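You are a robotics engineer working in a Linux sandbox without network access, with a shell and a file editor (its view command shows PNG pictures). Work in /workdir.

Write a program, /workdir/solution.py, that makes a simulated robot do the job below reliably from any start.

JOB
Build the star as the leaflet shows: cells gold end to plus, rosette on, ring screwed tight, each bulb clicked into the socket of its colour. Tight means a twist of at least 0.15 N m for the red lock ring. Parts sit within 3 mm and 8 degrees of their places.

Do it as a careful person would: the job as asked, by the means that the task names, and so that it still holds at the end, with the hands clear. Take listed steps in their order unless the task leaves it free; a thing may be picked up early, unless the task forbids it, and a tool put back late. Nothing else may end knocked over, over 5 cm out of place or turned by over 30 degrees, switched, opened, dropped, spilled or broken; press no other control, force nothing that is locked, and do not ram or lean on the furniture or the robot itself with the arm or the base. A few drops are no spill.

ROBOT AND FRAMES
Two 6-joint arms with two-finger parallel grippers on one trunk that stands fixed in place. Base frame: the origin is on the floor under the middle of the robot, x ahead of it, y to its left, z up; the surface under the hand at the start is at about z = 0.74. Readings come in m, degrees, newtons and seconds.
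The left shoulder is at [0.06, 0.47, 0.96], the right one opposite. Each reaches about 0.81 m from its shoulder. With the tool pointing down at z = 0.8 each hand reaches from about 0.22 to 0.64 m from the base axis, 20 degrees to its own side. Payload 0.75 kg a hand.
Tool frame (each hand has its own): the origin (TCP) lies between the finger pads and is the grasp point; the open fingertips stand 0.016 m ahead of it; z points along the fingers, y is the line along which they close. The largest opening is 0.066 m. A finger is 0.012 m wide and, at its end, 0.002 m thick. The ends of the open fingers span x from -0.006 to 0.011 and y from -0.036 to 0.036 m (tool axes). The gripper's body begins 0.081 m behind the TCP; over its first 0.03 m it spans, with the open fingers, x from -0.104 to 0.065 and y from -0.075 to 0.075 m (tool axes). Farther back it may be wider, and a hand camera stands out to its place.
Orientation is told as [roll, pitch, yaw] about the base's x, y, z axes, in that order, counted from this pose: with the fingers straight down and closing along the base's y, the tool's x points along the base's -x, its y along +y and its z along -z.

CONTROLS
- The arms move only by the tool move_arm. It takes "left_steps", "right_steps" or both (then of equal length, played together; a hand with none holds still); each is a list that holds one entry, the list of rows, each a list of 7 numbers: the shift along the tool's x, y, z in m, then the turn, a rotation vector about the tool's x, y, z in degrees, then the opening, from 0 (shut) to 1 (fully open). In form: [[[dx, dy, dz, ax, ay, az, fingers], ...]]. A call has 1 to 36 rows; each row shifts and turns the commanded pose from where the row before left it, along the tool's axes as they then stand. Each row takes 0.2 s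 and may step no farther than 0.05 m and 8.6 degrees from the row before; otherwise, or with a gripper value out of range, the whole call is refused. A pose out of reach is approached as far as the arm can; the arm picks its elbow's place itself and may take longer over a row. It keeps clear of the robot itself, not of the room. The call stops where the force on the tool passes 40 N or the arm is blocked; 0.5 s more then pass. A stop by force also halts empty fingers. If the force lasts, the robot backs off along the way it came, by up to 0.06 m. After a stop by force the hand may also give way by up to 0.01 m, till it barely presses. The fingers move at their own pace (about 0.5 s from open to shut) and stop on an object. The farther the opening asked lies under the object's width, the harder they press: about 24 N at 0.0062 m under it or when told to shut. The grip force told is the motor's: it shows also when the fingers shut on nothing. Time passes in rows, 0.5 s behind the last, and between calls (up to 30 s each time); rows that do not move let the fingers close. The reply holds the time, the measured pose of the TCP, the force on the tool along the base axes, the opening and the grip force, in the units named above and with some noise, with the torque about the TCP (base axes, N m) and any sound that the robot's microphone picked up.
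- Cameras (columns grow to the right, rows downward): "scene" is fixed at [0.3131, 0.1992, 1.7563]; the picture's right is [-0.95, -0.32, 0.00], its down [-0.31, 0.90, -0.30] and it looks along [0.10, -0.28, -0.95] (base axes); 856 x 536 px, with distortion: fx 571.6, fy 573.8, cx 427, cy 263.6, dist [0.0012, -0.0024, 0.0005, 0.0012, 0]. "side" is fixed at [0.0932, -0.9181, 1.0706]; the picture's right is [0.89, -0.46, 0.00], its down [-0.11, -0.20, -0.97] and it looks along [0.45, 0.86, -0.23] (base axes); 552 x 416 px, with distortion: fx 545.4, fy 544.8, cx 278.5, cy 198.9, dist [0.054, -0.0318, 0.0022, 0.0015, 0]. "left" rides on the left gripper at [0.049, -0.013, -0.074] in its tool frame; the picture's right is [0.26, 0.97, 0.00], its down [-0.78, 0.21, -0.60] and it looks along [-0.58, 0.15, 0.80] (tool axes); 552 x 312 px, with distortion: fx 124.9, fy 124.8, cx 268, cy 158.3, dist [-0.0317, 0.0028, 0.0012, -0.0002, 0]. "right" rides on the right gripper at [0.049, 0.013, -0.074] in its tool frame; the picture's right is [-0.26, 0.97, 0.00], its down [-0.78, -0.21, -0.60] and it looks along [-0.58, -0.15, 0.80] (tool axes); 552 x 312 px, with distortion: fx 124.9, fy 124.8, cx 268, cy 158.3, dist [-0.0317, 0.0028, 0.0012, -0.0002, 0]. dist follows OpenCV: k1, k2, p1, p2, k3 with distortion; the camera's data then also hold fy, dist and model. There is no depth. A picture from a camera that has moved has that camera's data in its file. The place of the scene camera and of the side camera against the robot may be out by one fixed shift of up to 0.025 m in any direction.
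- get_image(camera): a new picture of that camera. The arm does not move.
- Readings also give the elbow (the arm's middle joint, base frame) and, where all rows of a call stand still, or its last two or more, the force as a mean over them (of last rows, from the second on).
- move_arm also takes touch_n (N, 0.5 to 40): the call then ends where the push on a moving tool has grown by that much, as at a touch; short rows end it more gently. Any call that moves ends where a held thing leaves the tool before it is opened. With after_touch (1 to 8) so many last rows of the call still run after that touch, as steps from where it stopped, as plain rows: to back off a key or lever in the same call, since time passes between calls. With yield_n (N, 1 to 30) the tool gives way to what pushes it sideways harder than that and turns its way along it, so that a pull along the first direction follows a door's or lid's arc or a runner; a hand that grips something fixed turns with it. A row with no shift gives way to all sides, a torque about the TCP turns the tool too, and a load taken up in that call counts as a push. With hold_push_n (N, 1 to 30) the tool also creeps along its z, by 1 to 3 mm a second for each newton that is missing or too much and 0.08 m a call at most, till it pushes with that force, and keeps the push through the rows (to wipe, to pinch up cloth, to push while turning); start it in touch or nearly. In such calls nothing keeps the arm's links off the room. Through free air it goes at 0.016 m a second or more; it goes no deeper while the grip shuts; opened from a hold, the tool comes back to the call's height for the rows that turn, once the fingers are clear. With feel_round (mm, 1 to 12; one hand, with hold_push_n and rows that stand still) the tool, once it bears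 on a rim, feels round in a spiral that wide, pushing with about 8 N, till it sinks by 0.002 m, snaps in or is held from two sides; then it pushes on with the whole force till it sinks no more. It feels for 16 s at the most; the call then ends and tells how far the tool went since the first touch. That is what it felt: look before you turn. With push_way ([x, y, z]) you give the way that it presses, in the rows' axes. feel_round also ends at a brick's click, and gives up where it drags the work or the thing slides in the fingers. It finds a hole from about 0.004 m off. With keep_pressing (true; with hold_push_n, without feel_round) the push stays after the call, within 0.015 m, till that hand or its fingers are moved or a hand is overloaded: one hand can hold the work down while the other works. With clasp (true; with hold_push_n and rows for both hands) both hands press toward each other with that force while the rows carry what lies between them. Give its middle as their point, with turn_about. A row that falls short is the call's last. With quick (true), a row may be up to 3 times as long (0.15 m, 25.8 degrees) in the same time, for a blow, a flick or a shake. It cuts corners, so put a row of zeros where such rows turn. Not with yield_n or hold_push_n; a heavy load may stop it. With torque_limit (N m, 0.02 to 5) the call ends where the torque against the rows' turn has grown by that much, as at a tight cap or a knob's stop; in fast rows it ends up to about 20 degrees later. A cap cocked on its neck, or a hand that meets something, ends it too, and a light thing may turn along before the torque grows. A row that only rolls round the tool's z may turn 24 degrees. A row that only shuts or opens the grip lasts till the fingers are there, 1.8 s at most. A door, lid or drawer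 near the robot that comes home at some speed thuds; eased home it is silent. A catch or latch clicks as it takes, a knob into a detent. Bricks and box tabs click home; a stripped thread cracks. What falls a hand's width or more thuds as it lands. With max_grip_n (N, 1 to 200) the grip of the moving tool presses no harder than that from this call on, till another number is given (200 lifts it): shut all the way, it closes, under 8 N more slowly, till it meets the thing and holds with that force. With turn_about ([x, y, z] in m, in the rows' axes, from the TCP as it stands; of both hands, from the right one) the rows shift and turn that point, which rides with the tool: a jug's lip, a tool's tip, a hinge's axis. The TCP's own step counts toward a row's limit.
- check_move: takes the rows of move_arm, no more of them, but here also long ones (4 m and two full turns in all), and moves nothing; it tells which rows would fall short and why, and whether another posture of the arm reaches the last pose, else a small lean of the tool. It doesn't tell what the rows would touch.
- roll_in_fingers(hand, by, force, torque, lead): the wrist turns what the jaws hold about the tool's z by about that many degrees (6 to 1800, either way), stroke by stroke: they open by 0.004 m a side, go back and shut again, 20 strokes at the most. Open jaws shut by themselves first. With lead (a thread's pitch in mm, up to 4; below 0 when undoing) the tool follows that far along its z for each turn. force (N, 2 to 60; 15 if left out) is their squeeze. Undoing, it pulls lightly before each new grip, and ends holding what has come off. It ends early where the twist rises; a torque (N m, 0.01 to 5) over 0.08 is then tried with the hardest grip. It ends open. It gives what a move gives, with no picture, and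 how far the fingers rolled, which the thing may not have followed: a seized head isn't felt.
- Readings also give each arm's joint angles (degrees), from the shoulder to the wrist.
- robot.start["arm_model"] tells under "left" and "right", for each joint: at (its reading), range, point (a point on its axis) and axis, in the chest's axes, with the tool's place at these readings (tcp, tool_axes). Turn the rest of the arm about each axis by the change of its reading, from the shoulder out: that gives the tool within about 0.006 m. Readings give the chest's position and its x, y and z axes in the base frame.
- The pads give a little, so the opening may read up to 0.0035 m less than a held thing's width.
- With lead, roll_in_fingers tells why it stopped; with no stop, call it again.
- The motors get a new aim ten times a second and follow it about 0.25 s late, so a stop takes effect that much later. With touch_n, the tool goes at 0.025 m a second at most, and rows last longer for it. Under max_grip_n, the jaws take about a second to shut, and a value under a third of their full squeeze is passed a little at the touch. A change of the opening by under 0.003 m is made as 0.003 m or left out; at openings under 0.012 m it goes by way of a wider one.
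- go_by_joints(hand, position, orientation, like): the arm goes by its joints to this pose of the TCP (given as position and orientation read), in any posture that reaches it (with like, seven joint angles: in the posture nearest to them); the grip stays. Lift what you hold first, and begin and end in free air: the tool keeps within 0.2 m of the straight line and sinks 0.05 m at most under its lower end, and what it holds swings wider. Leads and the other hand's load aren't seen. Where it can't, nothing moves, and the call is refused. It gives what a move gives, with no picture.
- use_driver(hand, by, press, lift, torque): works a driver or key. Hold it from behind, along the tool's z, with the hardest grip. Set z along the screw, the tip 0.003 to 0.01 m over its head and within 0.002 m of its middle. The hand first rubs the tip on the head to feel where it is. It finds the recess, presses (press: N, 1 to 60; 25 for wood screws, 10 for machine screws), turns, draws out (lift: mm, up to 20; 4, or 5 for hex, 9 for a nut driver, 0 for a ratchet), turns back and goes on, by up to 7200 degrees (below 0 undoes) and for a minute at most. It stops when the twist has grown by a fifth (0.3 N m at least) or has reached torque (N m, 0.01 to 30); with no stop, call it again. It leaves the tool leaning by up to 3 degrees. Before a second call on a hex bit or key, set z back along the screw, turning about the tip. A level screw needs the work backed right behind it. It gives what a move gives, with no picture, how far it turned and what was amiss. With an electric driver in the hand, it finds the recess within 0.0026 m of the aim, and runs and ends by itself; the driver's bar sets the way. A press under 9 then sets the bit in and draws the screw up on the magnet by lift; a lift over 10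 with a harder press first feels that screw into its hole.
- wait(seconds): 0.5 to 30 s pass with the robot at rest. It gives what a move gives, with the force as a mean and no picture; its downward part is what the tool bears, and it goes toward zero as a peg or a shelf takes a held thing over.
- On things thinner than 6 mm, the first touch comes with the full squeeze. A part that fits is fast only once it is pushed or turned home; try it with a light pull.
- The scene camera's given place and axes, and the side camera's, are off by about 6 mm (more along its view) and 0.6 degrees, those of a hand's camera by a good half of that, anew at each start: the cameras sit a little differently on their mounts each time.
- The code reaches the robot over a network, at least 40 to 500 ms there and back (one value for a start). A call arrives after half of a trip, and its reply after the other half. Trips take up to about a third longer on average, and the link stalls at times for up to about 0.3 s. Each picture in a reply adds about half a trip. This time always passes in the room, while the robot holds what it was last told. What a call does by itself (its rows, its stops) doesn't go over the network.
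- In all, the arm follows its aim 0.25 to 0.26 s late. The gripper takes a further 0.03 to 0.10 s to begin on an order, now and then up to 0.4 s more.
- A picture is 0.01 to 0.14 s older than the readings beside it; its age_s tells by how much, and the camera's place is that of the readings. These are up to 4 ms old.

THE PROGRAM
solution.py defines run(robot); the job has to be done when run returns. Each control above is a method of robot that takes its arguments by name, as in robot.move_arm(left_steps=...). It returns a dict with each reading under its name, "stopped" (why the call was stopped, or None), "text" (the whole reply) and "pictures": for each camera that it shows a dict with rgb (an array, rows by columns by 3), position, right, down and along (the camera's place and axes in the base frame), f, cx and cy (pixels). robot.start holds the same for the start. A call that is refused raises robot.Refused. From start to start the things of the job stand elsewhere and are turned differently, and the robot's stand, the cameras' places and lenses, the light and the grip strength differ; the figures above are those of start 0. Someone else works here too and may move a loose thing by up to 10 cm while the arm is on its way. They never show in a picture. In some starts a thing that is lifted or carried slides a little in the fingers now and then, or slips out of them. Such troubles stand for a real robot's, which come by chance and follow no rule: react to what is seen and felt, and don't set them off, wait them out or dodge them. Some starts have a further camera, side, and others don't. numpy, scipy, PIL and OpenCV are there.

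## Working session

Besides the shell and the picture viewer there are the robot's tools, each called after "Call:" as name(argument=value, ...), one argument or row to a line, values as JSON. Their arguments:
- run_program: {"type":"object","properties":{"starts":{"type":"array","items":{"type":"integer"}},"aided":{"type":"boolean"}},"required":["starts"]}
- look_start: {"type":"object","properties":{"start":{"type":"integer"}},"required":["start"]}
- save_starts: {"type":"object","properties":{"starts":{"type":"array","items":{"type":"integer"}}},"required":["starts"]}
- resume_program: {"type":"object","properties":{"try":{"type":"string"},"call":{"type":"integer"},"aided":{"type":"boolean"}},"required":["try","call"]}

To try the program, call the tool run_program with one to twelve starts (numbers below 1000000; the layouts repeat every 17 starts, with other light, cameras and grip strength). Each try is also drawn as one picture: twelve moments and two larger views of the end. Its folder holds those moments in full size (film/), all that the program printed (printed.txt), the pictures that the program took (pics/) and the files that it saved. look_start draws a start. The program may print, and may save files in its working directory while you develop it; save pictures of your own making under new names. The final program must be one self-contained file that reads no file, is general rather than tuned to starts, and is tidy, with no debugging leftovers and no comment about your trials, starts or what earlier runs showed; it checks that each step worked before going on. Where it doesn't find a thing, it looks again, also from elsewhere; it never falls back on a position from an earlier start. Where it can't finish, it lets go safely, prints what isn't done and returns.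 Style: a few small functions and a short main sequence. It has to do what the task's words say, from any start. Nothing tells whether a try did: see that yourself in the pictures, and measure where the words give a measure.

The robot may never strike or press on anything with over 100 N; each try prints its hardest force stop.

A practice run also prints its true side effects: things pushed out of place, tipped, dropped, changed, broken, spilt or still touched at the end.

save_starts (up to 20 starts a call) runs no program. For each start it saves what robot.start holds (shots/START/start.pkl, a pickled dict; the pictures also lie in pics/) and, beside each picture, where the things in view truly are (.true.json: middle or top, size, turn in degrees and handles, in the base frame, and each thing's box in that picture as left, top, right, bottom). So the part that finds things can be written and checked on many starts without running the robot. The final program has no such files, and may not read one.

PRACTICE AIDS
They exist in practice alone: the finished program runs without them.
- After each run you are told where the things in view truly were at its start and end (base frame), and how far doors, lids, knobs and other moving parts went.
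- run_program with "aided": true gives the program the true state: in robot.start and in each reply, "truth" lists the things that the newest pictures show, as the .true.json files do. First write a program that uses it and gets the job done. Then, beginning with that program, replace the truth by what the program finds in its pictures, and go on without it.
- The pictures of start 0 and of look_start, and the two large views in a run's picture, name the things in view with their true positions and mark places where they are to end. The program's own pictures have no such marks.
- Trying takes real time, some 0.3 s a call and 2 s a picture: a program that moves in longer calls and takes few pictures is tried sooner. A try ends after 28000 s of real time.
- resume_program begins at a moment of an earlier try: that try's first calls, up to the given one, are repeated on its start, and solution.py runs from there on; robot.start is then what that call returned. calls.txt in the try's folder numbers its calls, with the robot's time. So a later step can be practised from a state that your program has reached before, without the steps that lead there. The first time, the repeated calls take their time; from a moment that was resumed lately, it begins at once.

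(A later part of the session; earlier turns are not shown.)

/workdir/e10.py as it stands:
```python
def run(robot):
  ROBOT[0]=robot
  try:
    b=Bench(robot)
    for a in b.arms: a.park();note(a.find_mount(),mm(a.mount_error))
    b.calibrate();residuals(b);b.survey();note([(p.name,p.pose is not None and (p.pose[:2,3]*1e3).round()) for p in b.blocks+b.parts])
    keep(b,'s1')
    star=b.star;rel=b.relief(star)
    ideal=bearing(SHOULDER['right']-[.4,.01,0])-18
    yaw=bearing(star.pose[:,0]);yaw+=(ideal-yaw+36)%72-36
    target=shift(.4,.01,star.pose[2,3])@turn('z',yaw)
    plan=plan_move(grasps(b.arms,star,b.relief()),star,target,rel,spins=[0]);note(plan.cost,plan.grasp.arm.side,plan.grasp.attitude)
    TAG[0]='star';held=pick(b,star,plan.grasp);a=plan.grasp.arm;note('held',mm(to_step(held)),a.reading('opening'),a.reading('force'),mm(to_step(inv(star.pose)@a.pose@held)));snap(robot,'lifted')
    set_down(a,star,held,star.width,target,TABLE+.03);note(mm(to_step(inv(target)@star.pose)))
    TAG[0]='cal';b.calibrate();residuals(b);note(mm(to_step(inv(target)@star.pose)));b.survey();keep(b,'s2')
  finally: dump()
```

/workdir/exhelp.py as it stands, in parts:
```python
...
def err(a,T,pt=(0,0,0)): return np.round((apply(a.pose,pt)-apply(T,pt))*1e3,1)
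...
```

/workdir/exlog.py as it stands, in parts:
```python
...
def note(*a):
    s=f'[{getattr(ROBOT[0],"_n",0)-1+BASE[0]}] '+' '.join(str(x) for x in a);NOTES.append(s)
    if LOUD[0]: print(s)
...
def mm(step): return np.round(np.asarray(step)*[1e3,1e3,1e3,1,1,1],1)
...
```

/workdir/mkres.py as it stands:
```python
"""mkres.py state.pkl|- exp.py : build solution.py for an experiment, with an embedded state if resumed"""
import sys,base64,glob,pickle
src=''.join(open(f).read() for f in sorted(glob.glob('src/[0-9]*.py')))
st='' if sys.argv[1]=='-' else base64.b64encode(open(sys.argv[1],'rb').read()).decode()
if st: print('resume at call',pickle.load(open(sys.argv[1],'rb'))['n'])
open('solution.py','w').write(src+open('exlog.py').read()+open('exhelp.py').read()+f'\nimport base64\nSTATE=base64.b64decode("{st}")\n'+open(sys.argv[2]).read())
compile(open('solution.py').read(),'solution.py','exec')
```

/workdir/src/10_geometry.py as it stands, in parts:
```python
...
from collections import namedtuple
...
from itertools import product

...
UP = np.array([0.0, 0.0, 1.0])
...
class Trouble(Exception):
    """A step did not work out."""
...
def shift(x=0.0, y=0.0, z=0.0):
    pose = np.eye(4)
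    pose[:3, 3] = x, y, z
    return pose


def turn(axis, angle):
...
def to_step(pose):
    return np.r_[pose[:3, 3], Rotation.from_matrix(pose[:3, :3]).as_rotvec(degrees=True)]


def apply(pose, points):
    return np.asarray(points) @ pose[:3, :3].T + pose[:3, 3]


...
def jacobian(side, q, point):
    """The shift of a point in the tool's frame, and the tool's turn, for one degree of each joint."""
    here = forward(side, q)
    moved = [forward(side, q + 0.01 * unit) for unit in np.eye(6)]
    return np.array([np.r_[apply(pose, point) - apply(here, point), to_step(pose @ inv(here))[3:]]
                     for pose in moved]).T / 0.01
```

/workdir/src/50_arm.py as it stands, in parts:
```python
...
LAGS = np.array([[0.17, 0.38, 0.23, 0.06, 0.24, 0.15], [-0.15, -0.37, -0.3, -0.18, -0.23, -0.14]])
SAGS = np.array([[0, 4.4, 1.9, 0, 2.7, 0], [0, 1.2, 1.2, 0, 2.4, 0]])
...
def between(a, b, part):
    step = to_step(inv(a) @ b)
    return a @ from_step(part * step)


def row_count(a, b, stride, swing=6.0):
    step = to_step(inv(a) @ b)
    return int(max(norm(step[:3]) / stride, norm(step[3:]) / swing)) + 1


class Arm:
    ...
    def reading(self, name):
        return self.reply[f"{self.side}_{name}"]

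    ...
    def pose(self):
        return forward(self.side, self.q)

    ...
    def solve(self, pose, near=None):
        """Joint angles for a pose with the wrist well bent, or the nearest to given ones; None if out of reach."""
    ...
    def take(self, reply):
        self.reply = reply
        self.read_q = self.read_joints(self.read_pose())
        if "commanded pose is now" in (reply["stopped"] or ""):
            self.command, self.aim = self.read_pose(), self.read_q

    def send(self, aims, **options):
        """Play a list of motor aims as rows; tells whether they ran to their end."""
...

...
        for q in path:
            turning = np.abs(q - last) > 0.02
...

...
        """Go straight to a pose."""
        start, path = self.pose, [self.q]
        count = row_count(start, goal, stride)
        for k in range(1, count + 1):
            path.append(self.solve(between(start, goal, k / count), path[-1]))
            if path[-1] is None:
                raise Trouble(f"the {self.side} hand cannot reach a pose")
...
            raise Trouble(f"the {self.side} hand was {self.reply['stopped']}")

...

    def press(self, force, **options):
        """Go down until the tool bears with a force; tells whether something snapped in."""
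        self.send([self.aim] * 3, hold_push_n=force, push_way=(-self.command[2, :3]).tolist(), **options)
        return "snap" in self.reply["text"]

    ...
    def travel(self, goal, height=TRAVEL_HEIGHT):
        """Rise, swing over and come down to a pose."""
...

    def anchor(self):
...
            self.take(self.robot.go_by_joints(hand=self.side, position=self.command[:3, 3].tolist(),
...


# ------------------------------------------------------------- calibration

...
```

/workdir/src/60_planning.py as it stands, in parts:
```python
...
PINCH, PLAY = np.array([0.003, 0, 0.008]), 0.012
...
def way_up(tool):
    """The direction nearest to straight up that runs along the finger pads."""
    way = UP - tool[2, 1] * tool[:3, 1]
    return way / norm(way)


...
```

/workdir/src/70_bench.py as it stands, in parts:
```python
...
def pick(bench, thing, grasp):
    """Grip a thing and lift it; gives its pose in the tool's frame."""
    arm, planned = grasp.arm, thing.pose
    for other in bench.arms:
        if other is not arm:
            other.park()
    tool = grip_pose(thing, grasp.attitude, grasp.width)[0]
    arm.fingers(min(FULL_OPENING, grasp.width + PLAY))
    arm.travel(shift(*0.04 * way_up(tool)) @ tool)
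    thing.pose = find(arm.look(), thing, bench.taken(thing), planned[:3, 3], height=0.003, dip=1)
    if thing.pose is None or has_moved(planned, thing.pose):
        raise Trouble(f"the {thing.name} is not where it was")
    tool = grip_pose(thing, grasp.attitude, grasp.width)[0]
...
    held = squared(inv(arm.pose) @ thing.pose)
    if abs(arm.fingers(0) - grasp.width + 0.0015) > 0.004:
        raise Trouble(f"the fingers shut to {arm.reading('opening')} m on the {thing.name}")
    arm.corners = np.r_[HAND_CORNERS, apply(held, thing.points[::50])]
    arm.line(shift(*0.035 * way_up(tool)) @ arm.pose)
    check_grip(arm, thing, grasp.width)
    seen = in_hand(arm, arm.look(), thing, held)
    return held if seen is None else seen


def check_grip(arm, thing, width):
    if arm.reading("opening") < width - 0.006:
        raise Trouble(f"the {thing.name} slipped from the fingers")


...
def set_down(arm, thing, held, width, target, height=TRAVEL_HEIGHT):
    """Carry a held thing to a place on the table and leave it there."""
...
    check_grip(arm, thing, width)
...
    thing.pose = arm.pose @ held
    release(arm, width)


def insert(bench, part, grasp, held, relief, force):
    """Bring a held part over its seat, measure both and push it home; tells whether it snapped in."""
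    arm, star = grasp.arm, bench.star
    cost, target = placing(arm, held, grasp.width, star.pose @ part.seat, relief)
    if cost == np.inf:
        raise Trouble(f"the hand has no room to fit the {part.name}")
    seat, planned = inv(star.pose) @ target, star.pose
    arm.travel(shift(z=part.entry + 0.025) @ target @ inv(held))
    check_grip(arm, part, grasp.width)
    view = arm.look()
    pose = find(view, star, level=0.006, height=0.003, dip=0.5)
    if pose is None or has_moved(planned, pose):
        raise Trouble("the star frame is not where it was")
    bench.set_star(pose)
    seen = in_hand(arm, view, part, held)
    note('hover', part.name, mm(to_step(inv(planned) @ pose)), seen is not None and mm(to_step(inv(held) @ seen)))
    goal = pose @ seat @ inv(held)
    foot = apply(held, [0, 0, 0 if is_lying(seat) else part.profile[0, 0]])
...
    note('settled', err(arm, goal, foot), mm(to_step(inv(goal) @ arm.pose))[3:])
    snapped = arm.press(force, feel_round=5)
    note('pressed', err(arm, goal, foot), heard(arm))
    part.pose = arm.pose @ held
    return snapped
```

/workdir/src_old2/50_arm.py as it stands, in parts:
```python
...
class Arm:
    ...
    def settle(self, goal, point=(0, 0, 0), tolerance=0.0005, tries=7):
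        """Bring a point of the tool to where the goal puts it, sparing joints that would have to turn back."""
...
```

Call:
run_program(
  starts=[3,5],
  aided=true,
)

```text
start 3: the program ran to its end; ended at 94 s after 72 calls; force stops 0; side effects: none; picture: runs/021_start3/film.png
truly, at the start (base frame, m): star frame middle [0.461, -0.05, 0.771], turned 173.0 degrees; gold rosette middle [0.699, 0.26, 0.746], turned 61.0 degrees; green bulb middle [0.358, -0.336, 0.751], turned 20.0 degrees; white bulb middle [0.655, -0.263, 0.751], turned -73.0 degrees; red bulb middle [0.318, -0.426, 0.751], turned -65.0 degrees; orange bulb middle [0.635, -0.356, 0.751], turned -164.0 degrees; blue bulb middle [0.472, -0.518, 0.751], turned 113.0 degrees; yellow bulb middle [0.419, -0.352, 0.751], turned 169.0 degrees; penlight cell middle [0.363, 0.227, 0.747], turned 113.0 degrees; penlight cell middle [0.457, 0.185, 0.753], turned -122.0 degrees; red lock ring middle [0.504, 0.316, 0.746], turned 176.0 degrees; bulb holder middle [0.51, -0.35, 0.749], turned -90.0 degrees; cell rest middle [0.437, 0.197, 0.744], turned -122.0 degrees
truly, at the end (base frame, m): star frame middle [0.461, -0.05, 0.771], turned 173.0 degrees; gold rosette middle [0.699, 0.26, 0.746], turned 61.0 degrees; green bulb middle [0.358, -0.336, 0.751], turned 20.0 degrees; white bulb middle [0.655, -0.263, 0.751], turned -73.0 degrees; red bulb middle [0.318, -0.426, 0.751], turned -65.0 degrees; orange bulb middle [0.635, -0.356, 0.751], turned -164.0 degrees; blue bulb middle [0.472, -0.518, 0.751], turned 113.0 degrees; yellow bulb middle [0.419, -0.352, 0.751], turned 169.0 degrees; penlight cell middle [0.363, 0.227, 0.747], turned 113.0 degrees; penlight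 cell middle [0.457, 0.185, 0.753], turned -122.0 degrees; red lock ring middle [0.504, 0.316, 0.746], turned 176.0 degrees; bulb holder middle [0.51, -0.35, 0.749], turned -90.0 degrees
[21] left gbj mean [ 0.91 -0.82  2.26] sd [0.24 0.32 0.25] up [-0.2 -0.7 -1. ] [0.42 0.5  0.47] lag sd [0.03 0.12 0.25 0.16 0.25 0.06] 0.9 []
[37] left anchor+line mean [ 0.77 -0.29  1.27] sd [0.33 0.23 0.37] up [-0.01 -0.09 -1.  ] [0.24 0.24 0.17] lag sd [0.01 0.19 0.35 0.08 0.33 0.02] 1.2 []
[55] right gbj mean [-0.36  0.6   0.43] sd [0.2  0.27 0.19] up [-0.77  0.26 -2.09] [0.32 0.33 0.66] lag sd [0.08 0.06 0.08 0.09 0.12 0.1 ] 0.9 []
[71] right anchor+line mean [-0.74  0.36 -0.77] sd [0.22 0.14 0.43] up [-0.58  0.   -2.4 ] [0.23 0.25 0.24] lag sd [0.07 0.11 0.18 0.09 0.22 0.06] 1.2 []

start 5: the program ran to its end; ended at 92 s after 72 calls; force stops 0; side effects: none; picture: runs/021_start5/film.png
truly, at the start (base frame, m): star frame middle [0.604, 0.11, 0.771], turned 97.0 degrees; gold rosette middle [0.619, 0.355, 0.746], turned -89.0 degrees; green bulb middle [0.338, -0.009, 0.751], turned -95.0 degrees; white bulb middle [0.629, -0.328, 0.751], turned -18.0 degrees; red bulb middle [0.553, -0.363, 0.751], turned 34.0 degrees; orange bulb middle [0.343, -0.291, 0.751], turned -135.0 degrees; blue bulb middle [0.364, -0.083, 0.751], turned 18.0 degrees; yellow bulb middle [0.664, -0.134, 0.751], turned 176.0 degrees; penlight cell middle [0.361, 0.156, 0.747], turned -175.0 degrees; penlight cell middle [0.44, 0.499, 0.747], turned 53.0 degrees; red lock ring middle [0.638, 0.502, 0.746], turned 150.0 degrees; cell rest middle [0.47, 0.34, 0.744], turned -90.0 degrees; bulb holder middle [0.51, -0.2, 0.749], turned -90.0 degrees
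truly, at the end (base frame, m): star frame middle [0.604, 0.11, 0.771], turned 97.0 degrees; gold rosette middle [0.619, 0.355, 0.746], turned -89.0 degrees; green bulb middle [0.338, -0.009, 0.751], turned -95.0 degrees; white bulb middle [0.629, -0.328, 0.751], turned -18.0 degrees; red bulb middle [0.553, -0.363, 0.751], turned 34.0 degrees; orange bulb middle [0.343, -0.291, 0.751], turned -135.0 degrees; blue bulb middle [0.364, -0.083, 0.751], turned 18.0 degrees; yellow bulb middle [0.664, -0.134, 0.751], turned 176.0 degrees; penlight cell middle [0.361, 0.156, 0.747], turned -175.0 degrees; penlight cell middle [0.44, 0.499, 0.747], turned 53.0 degrees; red lock ring middle [0.638, 0.502, 0.746], turned 150.0 degrees; cell rest middle [0.47, 0.34, 0.744], turned -90.0 degrees
[21] left gbj mean [ 0.45 -1.3   0.61] sd [0.34 0.59 0.24] up [-0.31 -0.7  -0.96] [0.26 0.21 1.41] lag sd [0.03 0.15 0.25 0.06 0.21 0.06] 0.8 []
[37] left anchor+line mean [ 0.55 -0.62 -0.76] sd [0.55 0.42 0.93] up [-0.14 -0.38 -1.39] [0.18 0.26 0.43] lag sd [0.01 0.22 0.36 0.11 0.26 0.03] 1.2 []
[55] right gbj mean [0.05 0.96 1.24] sd [0.3  0.41 0.22] up [-1.23  0.2  -2.65] [0.33 0.32 0.44] lag sd [0.03 0.06 0.07 0.09 0.07 0.09] 0.8 []
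[71] right anchor+line mean [0.19 0.91 0.15] sd [0.67 0.31 0.45] up [-1.09  0.07 -2.94] [0.19 0.27 0.15] lag sd [0.05 0.14 0.2  0.13 0.11 0.15] 1.2 []
```

```bash
cd /workdir; python3 - <<'EOF'
f='src/50_arm.py'
s=open(f).read()
s=s.replace("TAPER = np.array([0.0])\n","")
s=s.replace("        self.trim, self.ways = np.zeros((2, 6)), np.zeros(6, int)\n","")
i=s.index("    def lags(self");j=s.index("    def press(")
s=s[:i]+'''    def follow(self, path, hold=1, **options):
        """Go through joint angles, each joint aiming ahead by its lag; one that stays aims between its lags."""
        aims, last, ways = [], self.q, np.full(6, 0.5)
        for q in path:
            turning = np.abs(q - last) > 0.02
            ways, last = np.where(turning, q > last, ways), np.where(turning, q, last)
            back, ahead = LAGS - SAGS * np.degrees(jacobian(self.side, q, [0, 0, -0.12])[2])
            aims.append(last - self.offsets - back - ways * (ahead - back))
        return self.send(aims + aims[-1:] * hold, **options)

    def line(self, goal, stride=0.008):
        """Go straight to a pose."""
        start, path = self.pose, [self.q]
        count = row_count(start, goal, stride)
        for k in range(1, count + 1):
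            path.append(self.solve(between(start, goal, k / count), path[-1]))
            if path[-1] is None:
                raise Trouble(f"the {self.side} hand cannot reach a pose")
        if not self.follow(path[1:]):
            raise Trouble(f"the {self.side} hand was {self.reply['stopped']}")

    def descend(self, goal, point, heights, way=UP):
        """Come down to a pose in stages, each aiming off by what a point of the tool has missed so far."""
        miss = np.zeros(3)
        for height in heights:
            stage = shift(*height * way) @ goal
            self.line(shift(*-miss) @ stage, 0.004)
            miss += 0.8 * np.clip(apply(self.pose, point) - apply(stage, point), -0.005, 0.005)

'''+s[j:]
s=s.replace('''            raise Trouble(f"the {self.side} hand was {self.reply['stopped']}")

    def fingers''','''            raise Trouble(f"the {self.side} hand was {self.reply['stopped']}")
        self.anchor()

    def fingers''')
i=s.index("    def anchor(");j=s.index("# ------------------------------------------------------------- calibration")
s=s[:i]+'''    def anchor(self):
        """Command the present aim as an absolute pose, since the small errors of rows add up."""
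        angles = Rotation.from_matrix((self.command @ turn("y", 180))[:3, :3]).as_euler("xyz", degrees=True)
        with suppress(self.robot.Refused):
            self.take(self.robot.go_by_joints(hand=self.side, position=self.command[:3, 3].tolist(),
                                              orientation=angles.tolist(), like=self.reading("joint angles")))


'''+s[j:]
open(f,'w').write(s)
s=open('src/10_geometry.py').read().replace("from itertools","from contextlib import suppress\nfrom itertools");open('src/10_geometry.py','w').write(s)
f='src/70_bench.py';s=open(f).read()
s=s.replace('''    arm.line(shift(*0.018 * way_up(tool)) @ tool, 0.008)
    arm.settle(shift(*0.018 * way_up(tool)) @ tool, PINCH, 0.001)
    arm.line(tool, 0.004, learn=0)
''','''    arm.descend(tool, PINCH, (0.026, 0.016, 0.007, 0), way_up(tool))
    note('down', thing.name, mm(to_step(inv(planned) @ thing.pose)), err(arm, tool, PINCH))
''')
s=s.replace("@ arm.pose, 0.008, learn=0)","@ arm.pose)").replace("@ arm.pose, 0.008)","@ arm.pose)")
s=s.replace('''    arm.travel(shift(z=0.02) @ target @ inv(held), height)
    check_grip(arm, thing, width)
    arm.settle(shift(z=0.02) @ target @ inv(held), held[:3, 3], 0.001)
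    arm.line(target @ inv(held), 0.004, learn=0)
''','''    arm.travel(shift(z=0.03) @ target @ inv(held), height)
    check_grip(arm, thing, width)
    arm.descend(target @ inv(held), held[:3, 3], (0.018, 0.008, 0))
''')
s=s.replace('''    arm.line(shift(z=part.entry + 0.004) @ goal, 0.005)
    arm.settle(shift(z=part.entry + 0.004) @ goal, foot)
''','''    arm.descend(shift(z=part.entry) @ goal, foot, (0.015, 0.009, 0.003))
''').replace("part.entry + 0.022","part.entry + 0.025")
open(f,'w').write(s)
s=open('exlog.py').read().replace('trim=self.trim.copy(),ways=self.ways.copy(),','');open('exlog.py','w').write(s)
EOF
sed -i 's/a.park();a.anchor();note/a.park();note/' e10.py; python3 mkres.py - e10.py; grep -n "learn\|settle\|trim" src/*.py
```

```text
src/70_bench.py:186:    note('settled', err(arm, goal, foot), mm(to_step(inv(goal) @ arm.pose))[3:])
```

Call:
run_program(
  starts=[3,0],
  aided=true,
)

```text
start 3: the program crashed; ended at 128 s after 58 calls; force stops 0; side effects: star base is still touched; picture: runs/022_start3/film.png
truly, at the start (base frame, m): star frame middle [0.461, -0.05, 0.771], turned 173.0 degrees; gold rosette middle [0.699, 0.26, 0.746], turned 61.0 degrees; green bulb middle [0.358, -0.336, 0.751], turned 20.0 degrees; white bulb middle [0.655, -0.263, 0.751], turned -73.0 degrees; red bulb middle [0.318, -0.426, 0.751], turned -65.0 degrees; orange bulb middle [0.635, -0.356, 0.751], turned -164.0 degrees; blue bulb middle [0.472, -0.518, 0.751], turned 113.0 degrees; yellow bulb middle [0.419, -0.352, 0.751], turned 169.0 degrees; penlight cell middle [0.363, 0.227, 0.747], turned 113.0 degrees; penlight cell middle [0.457, 0.185, 0.753], turned -122.0 degrees; red lock ring middle [0.504, 0.316, 0.746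], turned 176.0 degrees; bulb holder middle [0.51, -0.35, 0.749], turned -90.0 degrees; cell rest middle [0.437, 0.197, 0.744], turned -122.0 degrees
truly, at the end (base frame, m): star frame middle [0.461, -0.05, 0.771], turned 173.0 degrees; gold rosette middle [0.699, 0.26, 0.746], turned 61.0 degrees; green bulb middle [0.358, -0.336, 0.751], turned 20.0 degrees; white bulb middle [0.655, -0.263, 0.751], turned -73.0 degrees; red bulb middle [0.318, -0.426, 0.751], turned -65.0 degrees; orange bulb middle [0.635, -0.356, 0.751], turned -164.0 degrees; blue bulb middle [0.472, -0.518, 0.751], turned 113.0 degrees; yellow bulb middle [0.419, -0.352, 0.751], turned 169.0 degrees; penlight cell middle [0.363, 0.227, 0.747], turned 113.0 degrees; penlight cell middle [0.457, 0.185, 0.753], turned -122.0 degrees; red lock ring middle [0.504, 0.316, 0.746], turned 176.0 degrees; cell rest middle [0.437, 0.197, 0.744], turned -122.0 degrees; bulb holder middle [0.51, -0.35, 0.749], turned -90.0 degrees; leaflet middle [0.851, -0.08, 0.873], turned -96.0 degrees
[3] True [ 0.9  1.8 -3.7  0.1  0.1 -0.1]
[6] True [-0.9  1.4  1.3  0.   0.2  0.1]
[48] cal 12 rms [0.32 0.28 0.33 0.2  0.19 0.06] max [0.7 0.8 0.6 0.4 0.4 0.1] z 739.0 [array([ 0.8, -0.3,  0.1, -1.2,  1.9,  3.4]), array([ 0.9, -0.1,  0.6, -2.1, -0.9, -1.1])]
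[49] [('bulb holder', array([ 511., -351.])), ('cell rest', array([433., 198.])), ('cell', array([456., 188.])), ('cell', array([359., 228.])), ('rosette', array([696., 264.])), ('ring', array([500., 319.])), ('white bulb', array([ 659., -262.])), ('orange bulb', array([ 637., -359.])), ('red bulb', array([ 320., -430.])), ('yellow bulb', array([ 417., -358.])), ('green bulb', array([ 357., -336.])), ('blue bulb', array([ 471., -522.]))]
[49] kept s1
[49] 1.5480454239099615 left (300, 25, 0)
[57] down star frame [ 0.2 -0.8  0.5 -0.1  0.4  0.2] [ 0.1  0.3 -0.1]
Traceback (most recent call last):
  File "solution.py", line 1164, in run
    TAG[0]='star';held=pick(b,star,plan.grasp);a=plan.grasp.arm;note('held',mm(to_step(held)),a.reading('opening'),a.reading('force'),mm(to_step(inv(star.pose)@a.pose@held)));snap(robot,'lifted')
                       ~~~~^^^^^^^^^^^^^^^^^^^
  File "solution.py", line 1045, in pick
    raise Trouble(f"the fingers shut to {arm.reading('opening')} m on the {thing.name}")
<run_path>.Trouble: the fingers shut to 0.0339 m on the star frame

start 0: the program crashed; ended at 146 s after 58 calls; force stops 0; side effects: star base is still touched; picture: runs/022_start0/film.png
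truly, at the start (base frame, m): star frame middle [0.594, -0.065, 0.771], turned 179.0 degrees; gold rosette middle [0.713, 0.17, 0.746], turned 95.0 degrees; green bulb middle [0.405, -0.199, 0.751], turned 11.0 degrees; white bulb middle [0.593, -0.486, 0.751], turned 21.0 degrees; red bulb middle [0.423, -0.294, 0.751], turned -116.0 degrees; orange bulb middle [0.725, -0.36, 0.751], turned -97.0 degrees; blue bulb middle [0.346, -0.365, 0.751], turned -121.0 degrees; yellow bulb middle [0.692, -0.272, 0.751], turned -1.0 degrees; penlight cell middle [0.332, 0.161, 0.747], turned 37.0 degrees; penlight cell middle [0.388, 0.214, 0.747], turned 108.0 degrees; red lock ring middle [0.574, 0.287, 0.746], turned 98.0 degrees; bulb holder middle [0.56, -0.35, 0.749], turned -90.0 degrees; cell rest middle [0.52, 0.19, 0.744], turned -90.0 degrees
truly, at the end (base frame, m): star frame middle [0.594, -0.066, 0.771], turned 179.0 degrees; gold rosette middle [0.713, 0.17, 0.746], turned 95.0 degrees; green bulb middle [0.405, -0.199, 0.751], turned 11.0 degrees; white bulb middle [0.593, -0.486, 0.751], turned 21.0 degrees; red bulb middle [0.423, -0.294, 0.751], turned -116.0 degrees; orange bulb middle [0.725, -0.36, 0.751], turned -97.0 degrees; blue bulb middle [0.346, -0.365, 0.751], turned -121.0 degrees; yellow bulb middle [0.692, -0.272, 0.751], turned -1.0 degrees; penlight cell middle [0.332, 0.161, 0.747], turned 37.0 degrees; penlight cell middle [0.388, 0.214, 0.747], turned 108.0 degrees; red lock ring middle [0.574, 0.287, 0.746], turned 98.0 degrees; cell rest middle [0.52, 0.19, 0.744], turned -90.0 degrees; leaflet middle [0.886, -0.145, 0.873], turned -91.0 degrees; bulb holder middle [0.56, -0.35, 0.749], turned -90.0 degrees
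[3] True [ 0.6  0.8 -0.8  0.1  0.2 -0.1]
[6] True [-1.   2.1  3.3 -0.  -0.1  0.2]
[48] cal 12 rms [0.23 0.29 0.34 0.14 0.1  0.06] max [0.4 0.6 0.7 0.3 0.2 0.1] z 739.3 [array([ 1.6, -0.3,  0.1, -4.8,  1. ,  4.1]), array([-0.1, -0. ,  0.5, -1.7,  1.6,  1. ])]
[49] [('bulb holder', array([ 554., -357.])), ('cell rest', array([516., 187.])), ('cell', array([327., 159.])), ('cell', array([384., 212.])), ('rosette', array([711., 167.])), ('ring', array([571., 285.])), ('white bulb', array([ 587., -492.])), ('orange bulb', array([ 724., -369.])), ('red bulb', array([ 418., -302.])), ('yellow bulb', array([ 689., -277.])), ('green bulb', array([ 399., -202.])), ('blue bulb', array([ 341., -374.]))]
[49] kept s1
[49] 2.0976076946243434 right (40, 35, 0)
[57] down star frame [ 1.2  0.6  0.3 -0.2 -0.2  0.2] [-0.2 -0.5 -1.1]
Traceback (most recent call last):
  File "solution.py", line 1164, in run
    TAG[0]='star';held=pick(b,star,plan.grasp);a=plan.grasp.arm;note('held',mm(to_step(held)),a.reading('opening'),a.reading('force'),mm(to_step(inv(star.pose)@a.pose@held)));snap(robot,'lifted')
                       ~~~~^^^^^^^^^^^^^^^^^^^
  File "solution.py", line 1045, in pick
    raise Trouble(f"the fingers shut to {arm.reading('opening')} m on the {thing.name}")
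<run_path>.Trouble: the fingers shut to 0.0343 m on the star frame
```

```bash
cd /workdir && ls && wc -l src/*.py
```

```text
cal0.pkl
cal0.py
dev.py
e1.py
e10.py
e11.py
e12.py
e13.py
e14.py
e15.py
e2.py
e3.py
e4.py
e5.py
e6.py
e7.py
e8.py
e9.py
exhelp.py
exlog.py
exparm.py
fing.py
kin.py
lib0.py
mkres.py
pics
runs
shots
solution.py
src
src_old1
src_old2
start0
t.py
v
vis0.py
  118 src/10_geometry.py
  166 src/20_vision.py
  157 src/30_shapes.py
   94 src/40_finding.py
  238 src/50_arm.py
  134 src/60_planning.py
  190 src/70_bench.py
 1097 total
```

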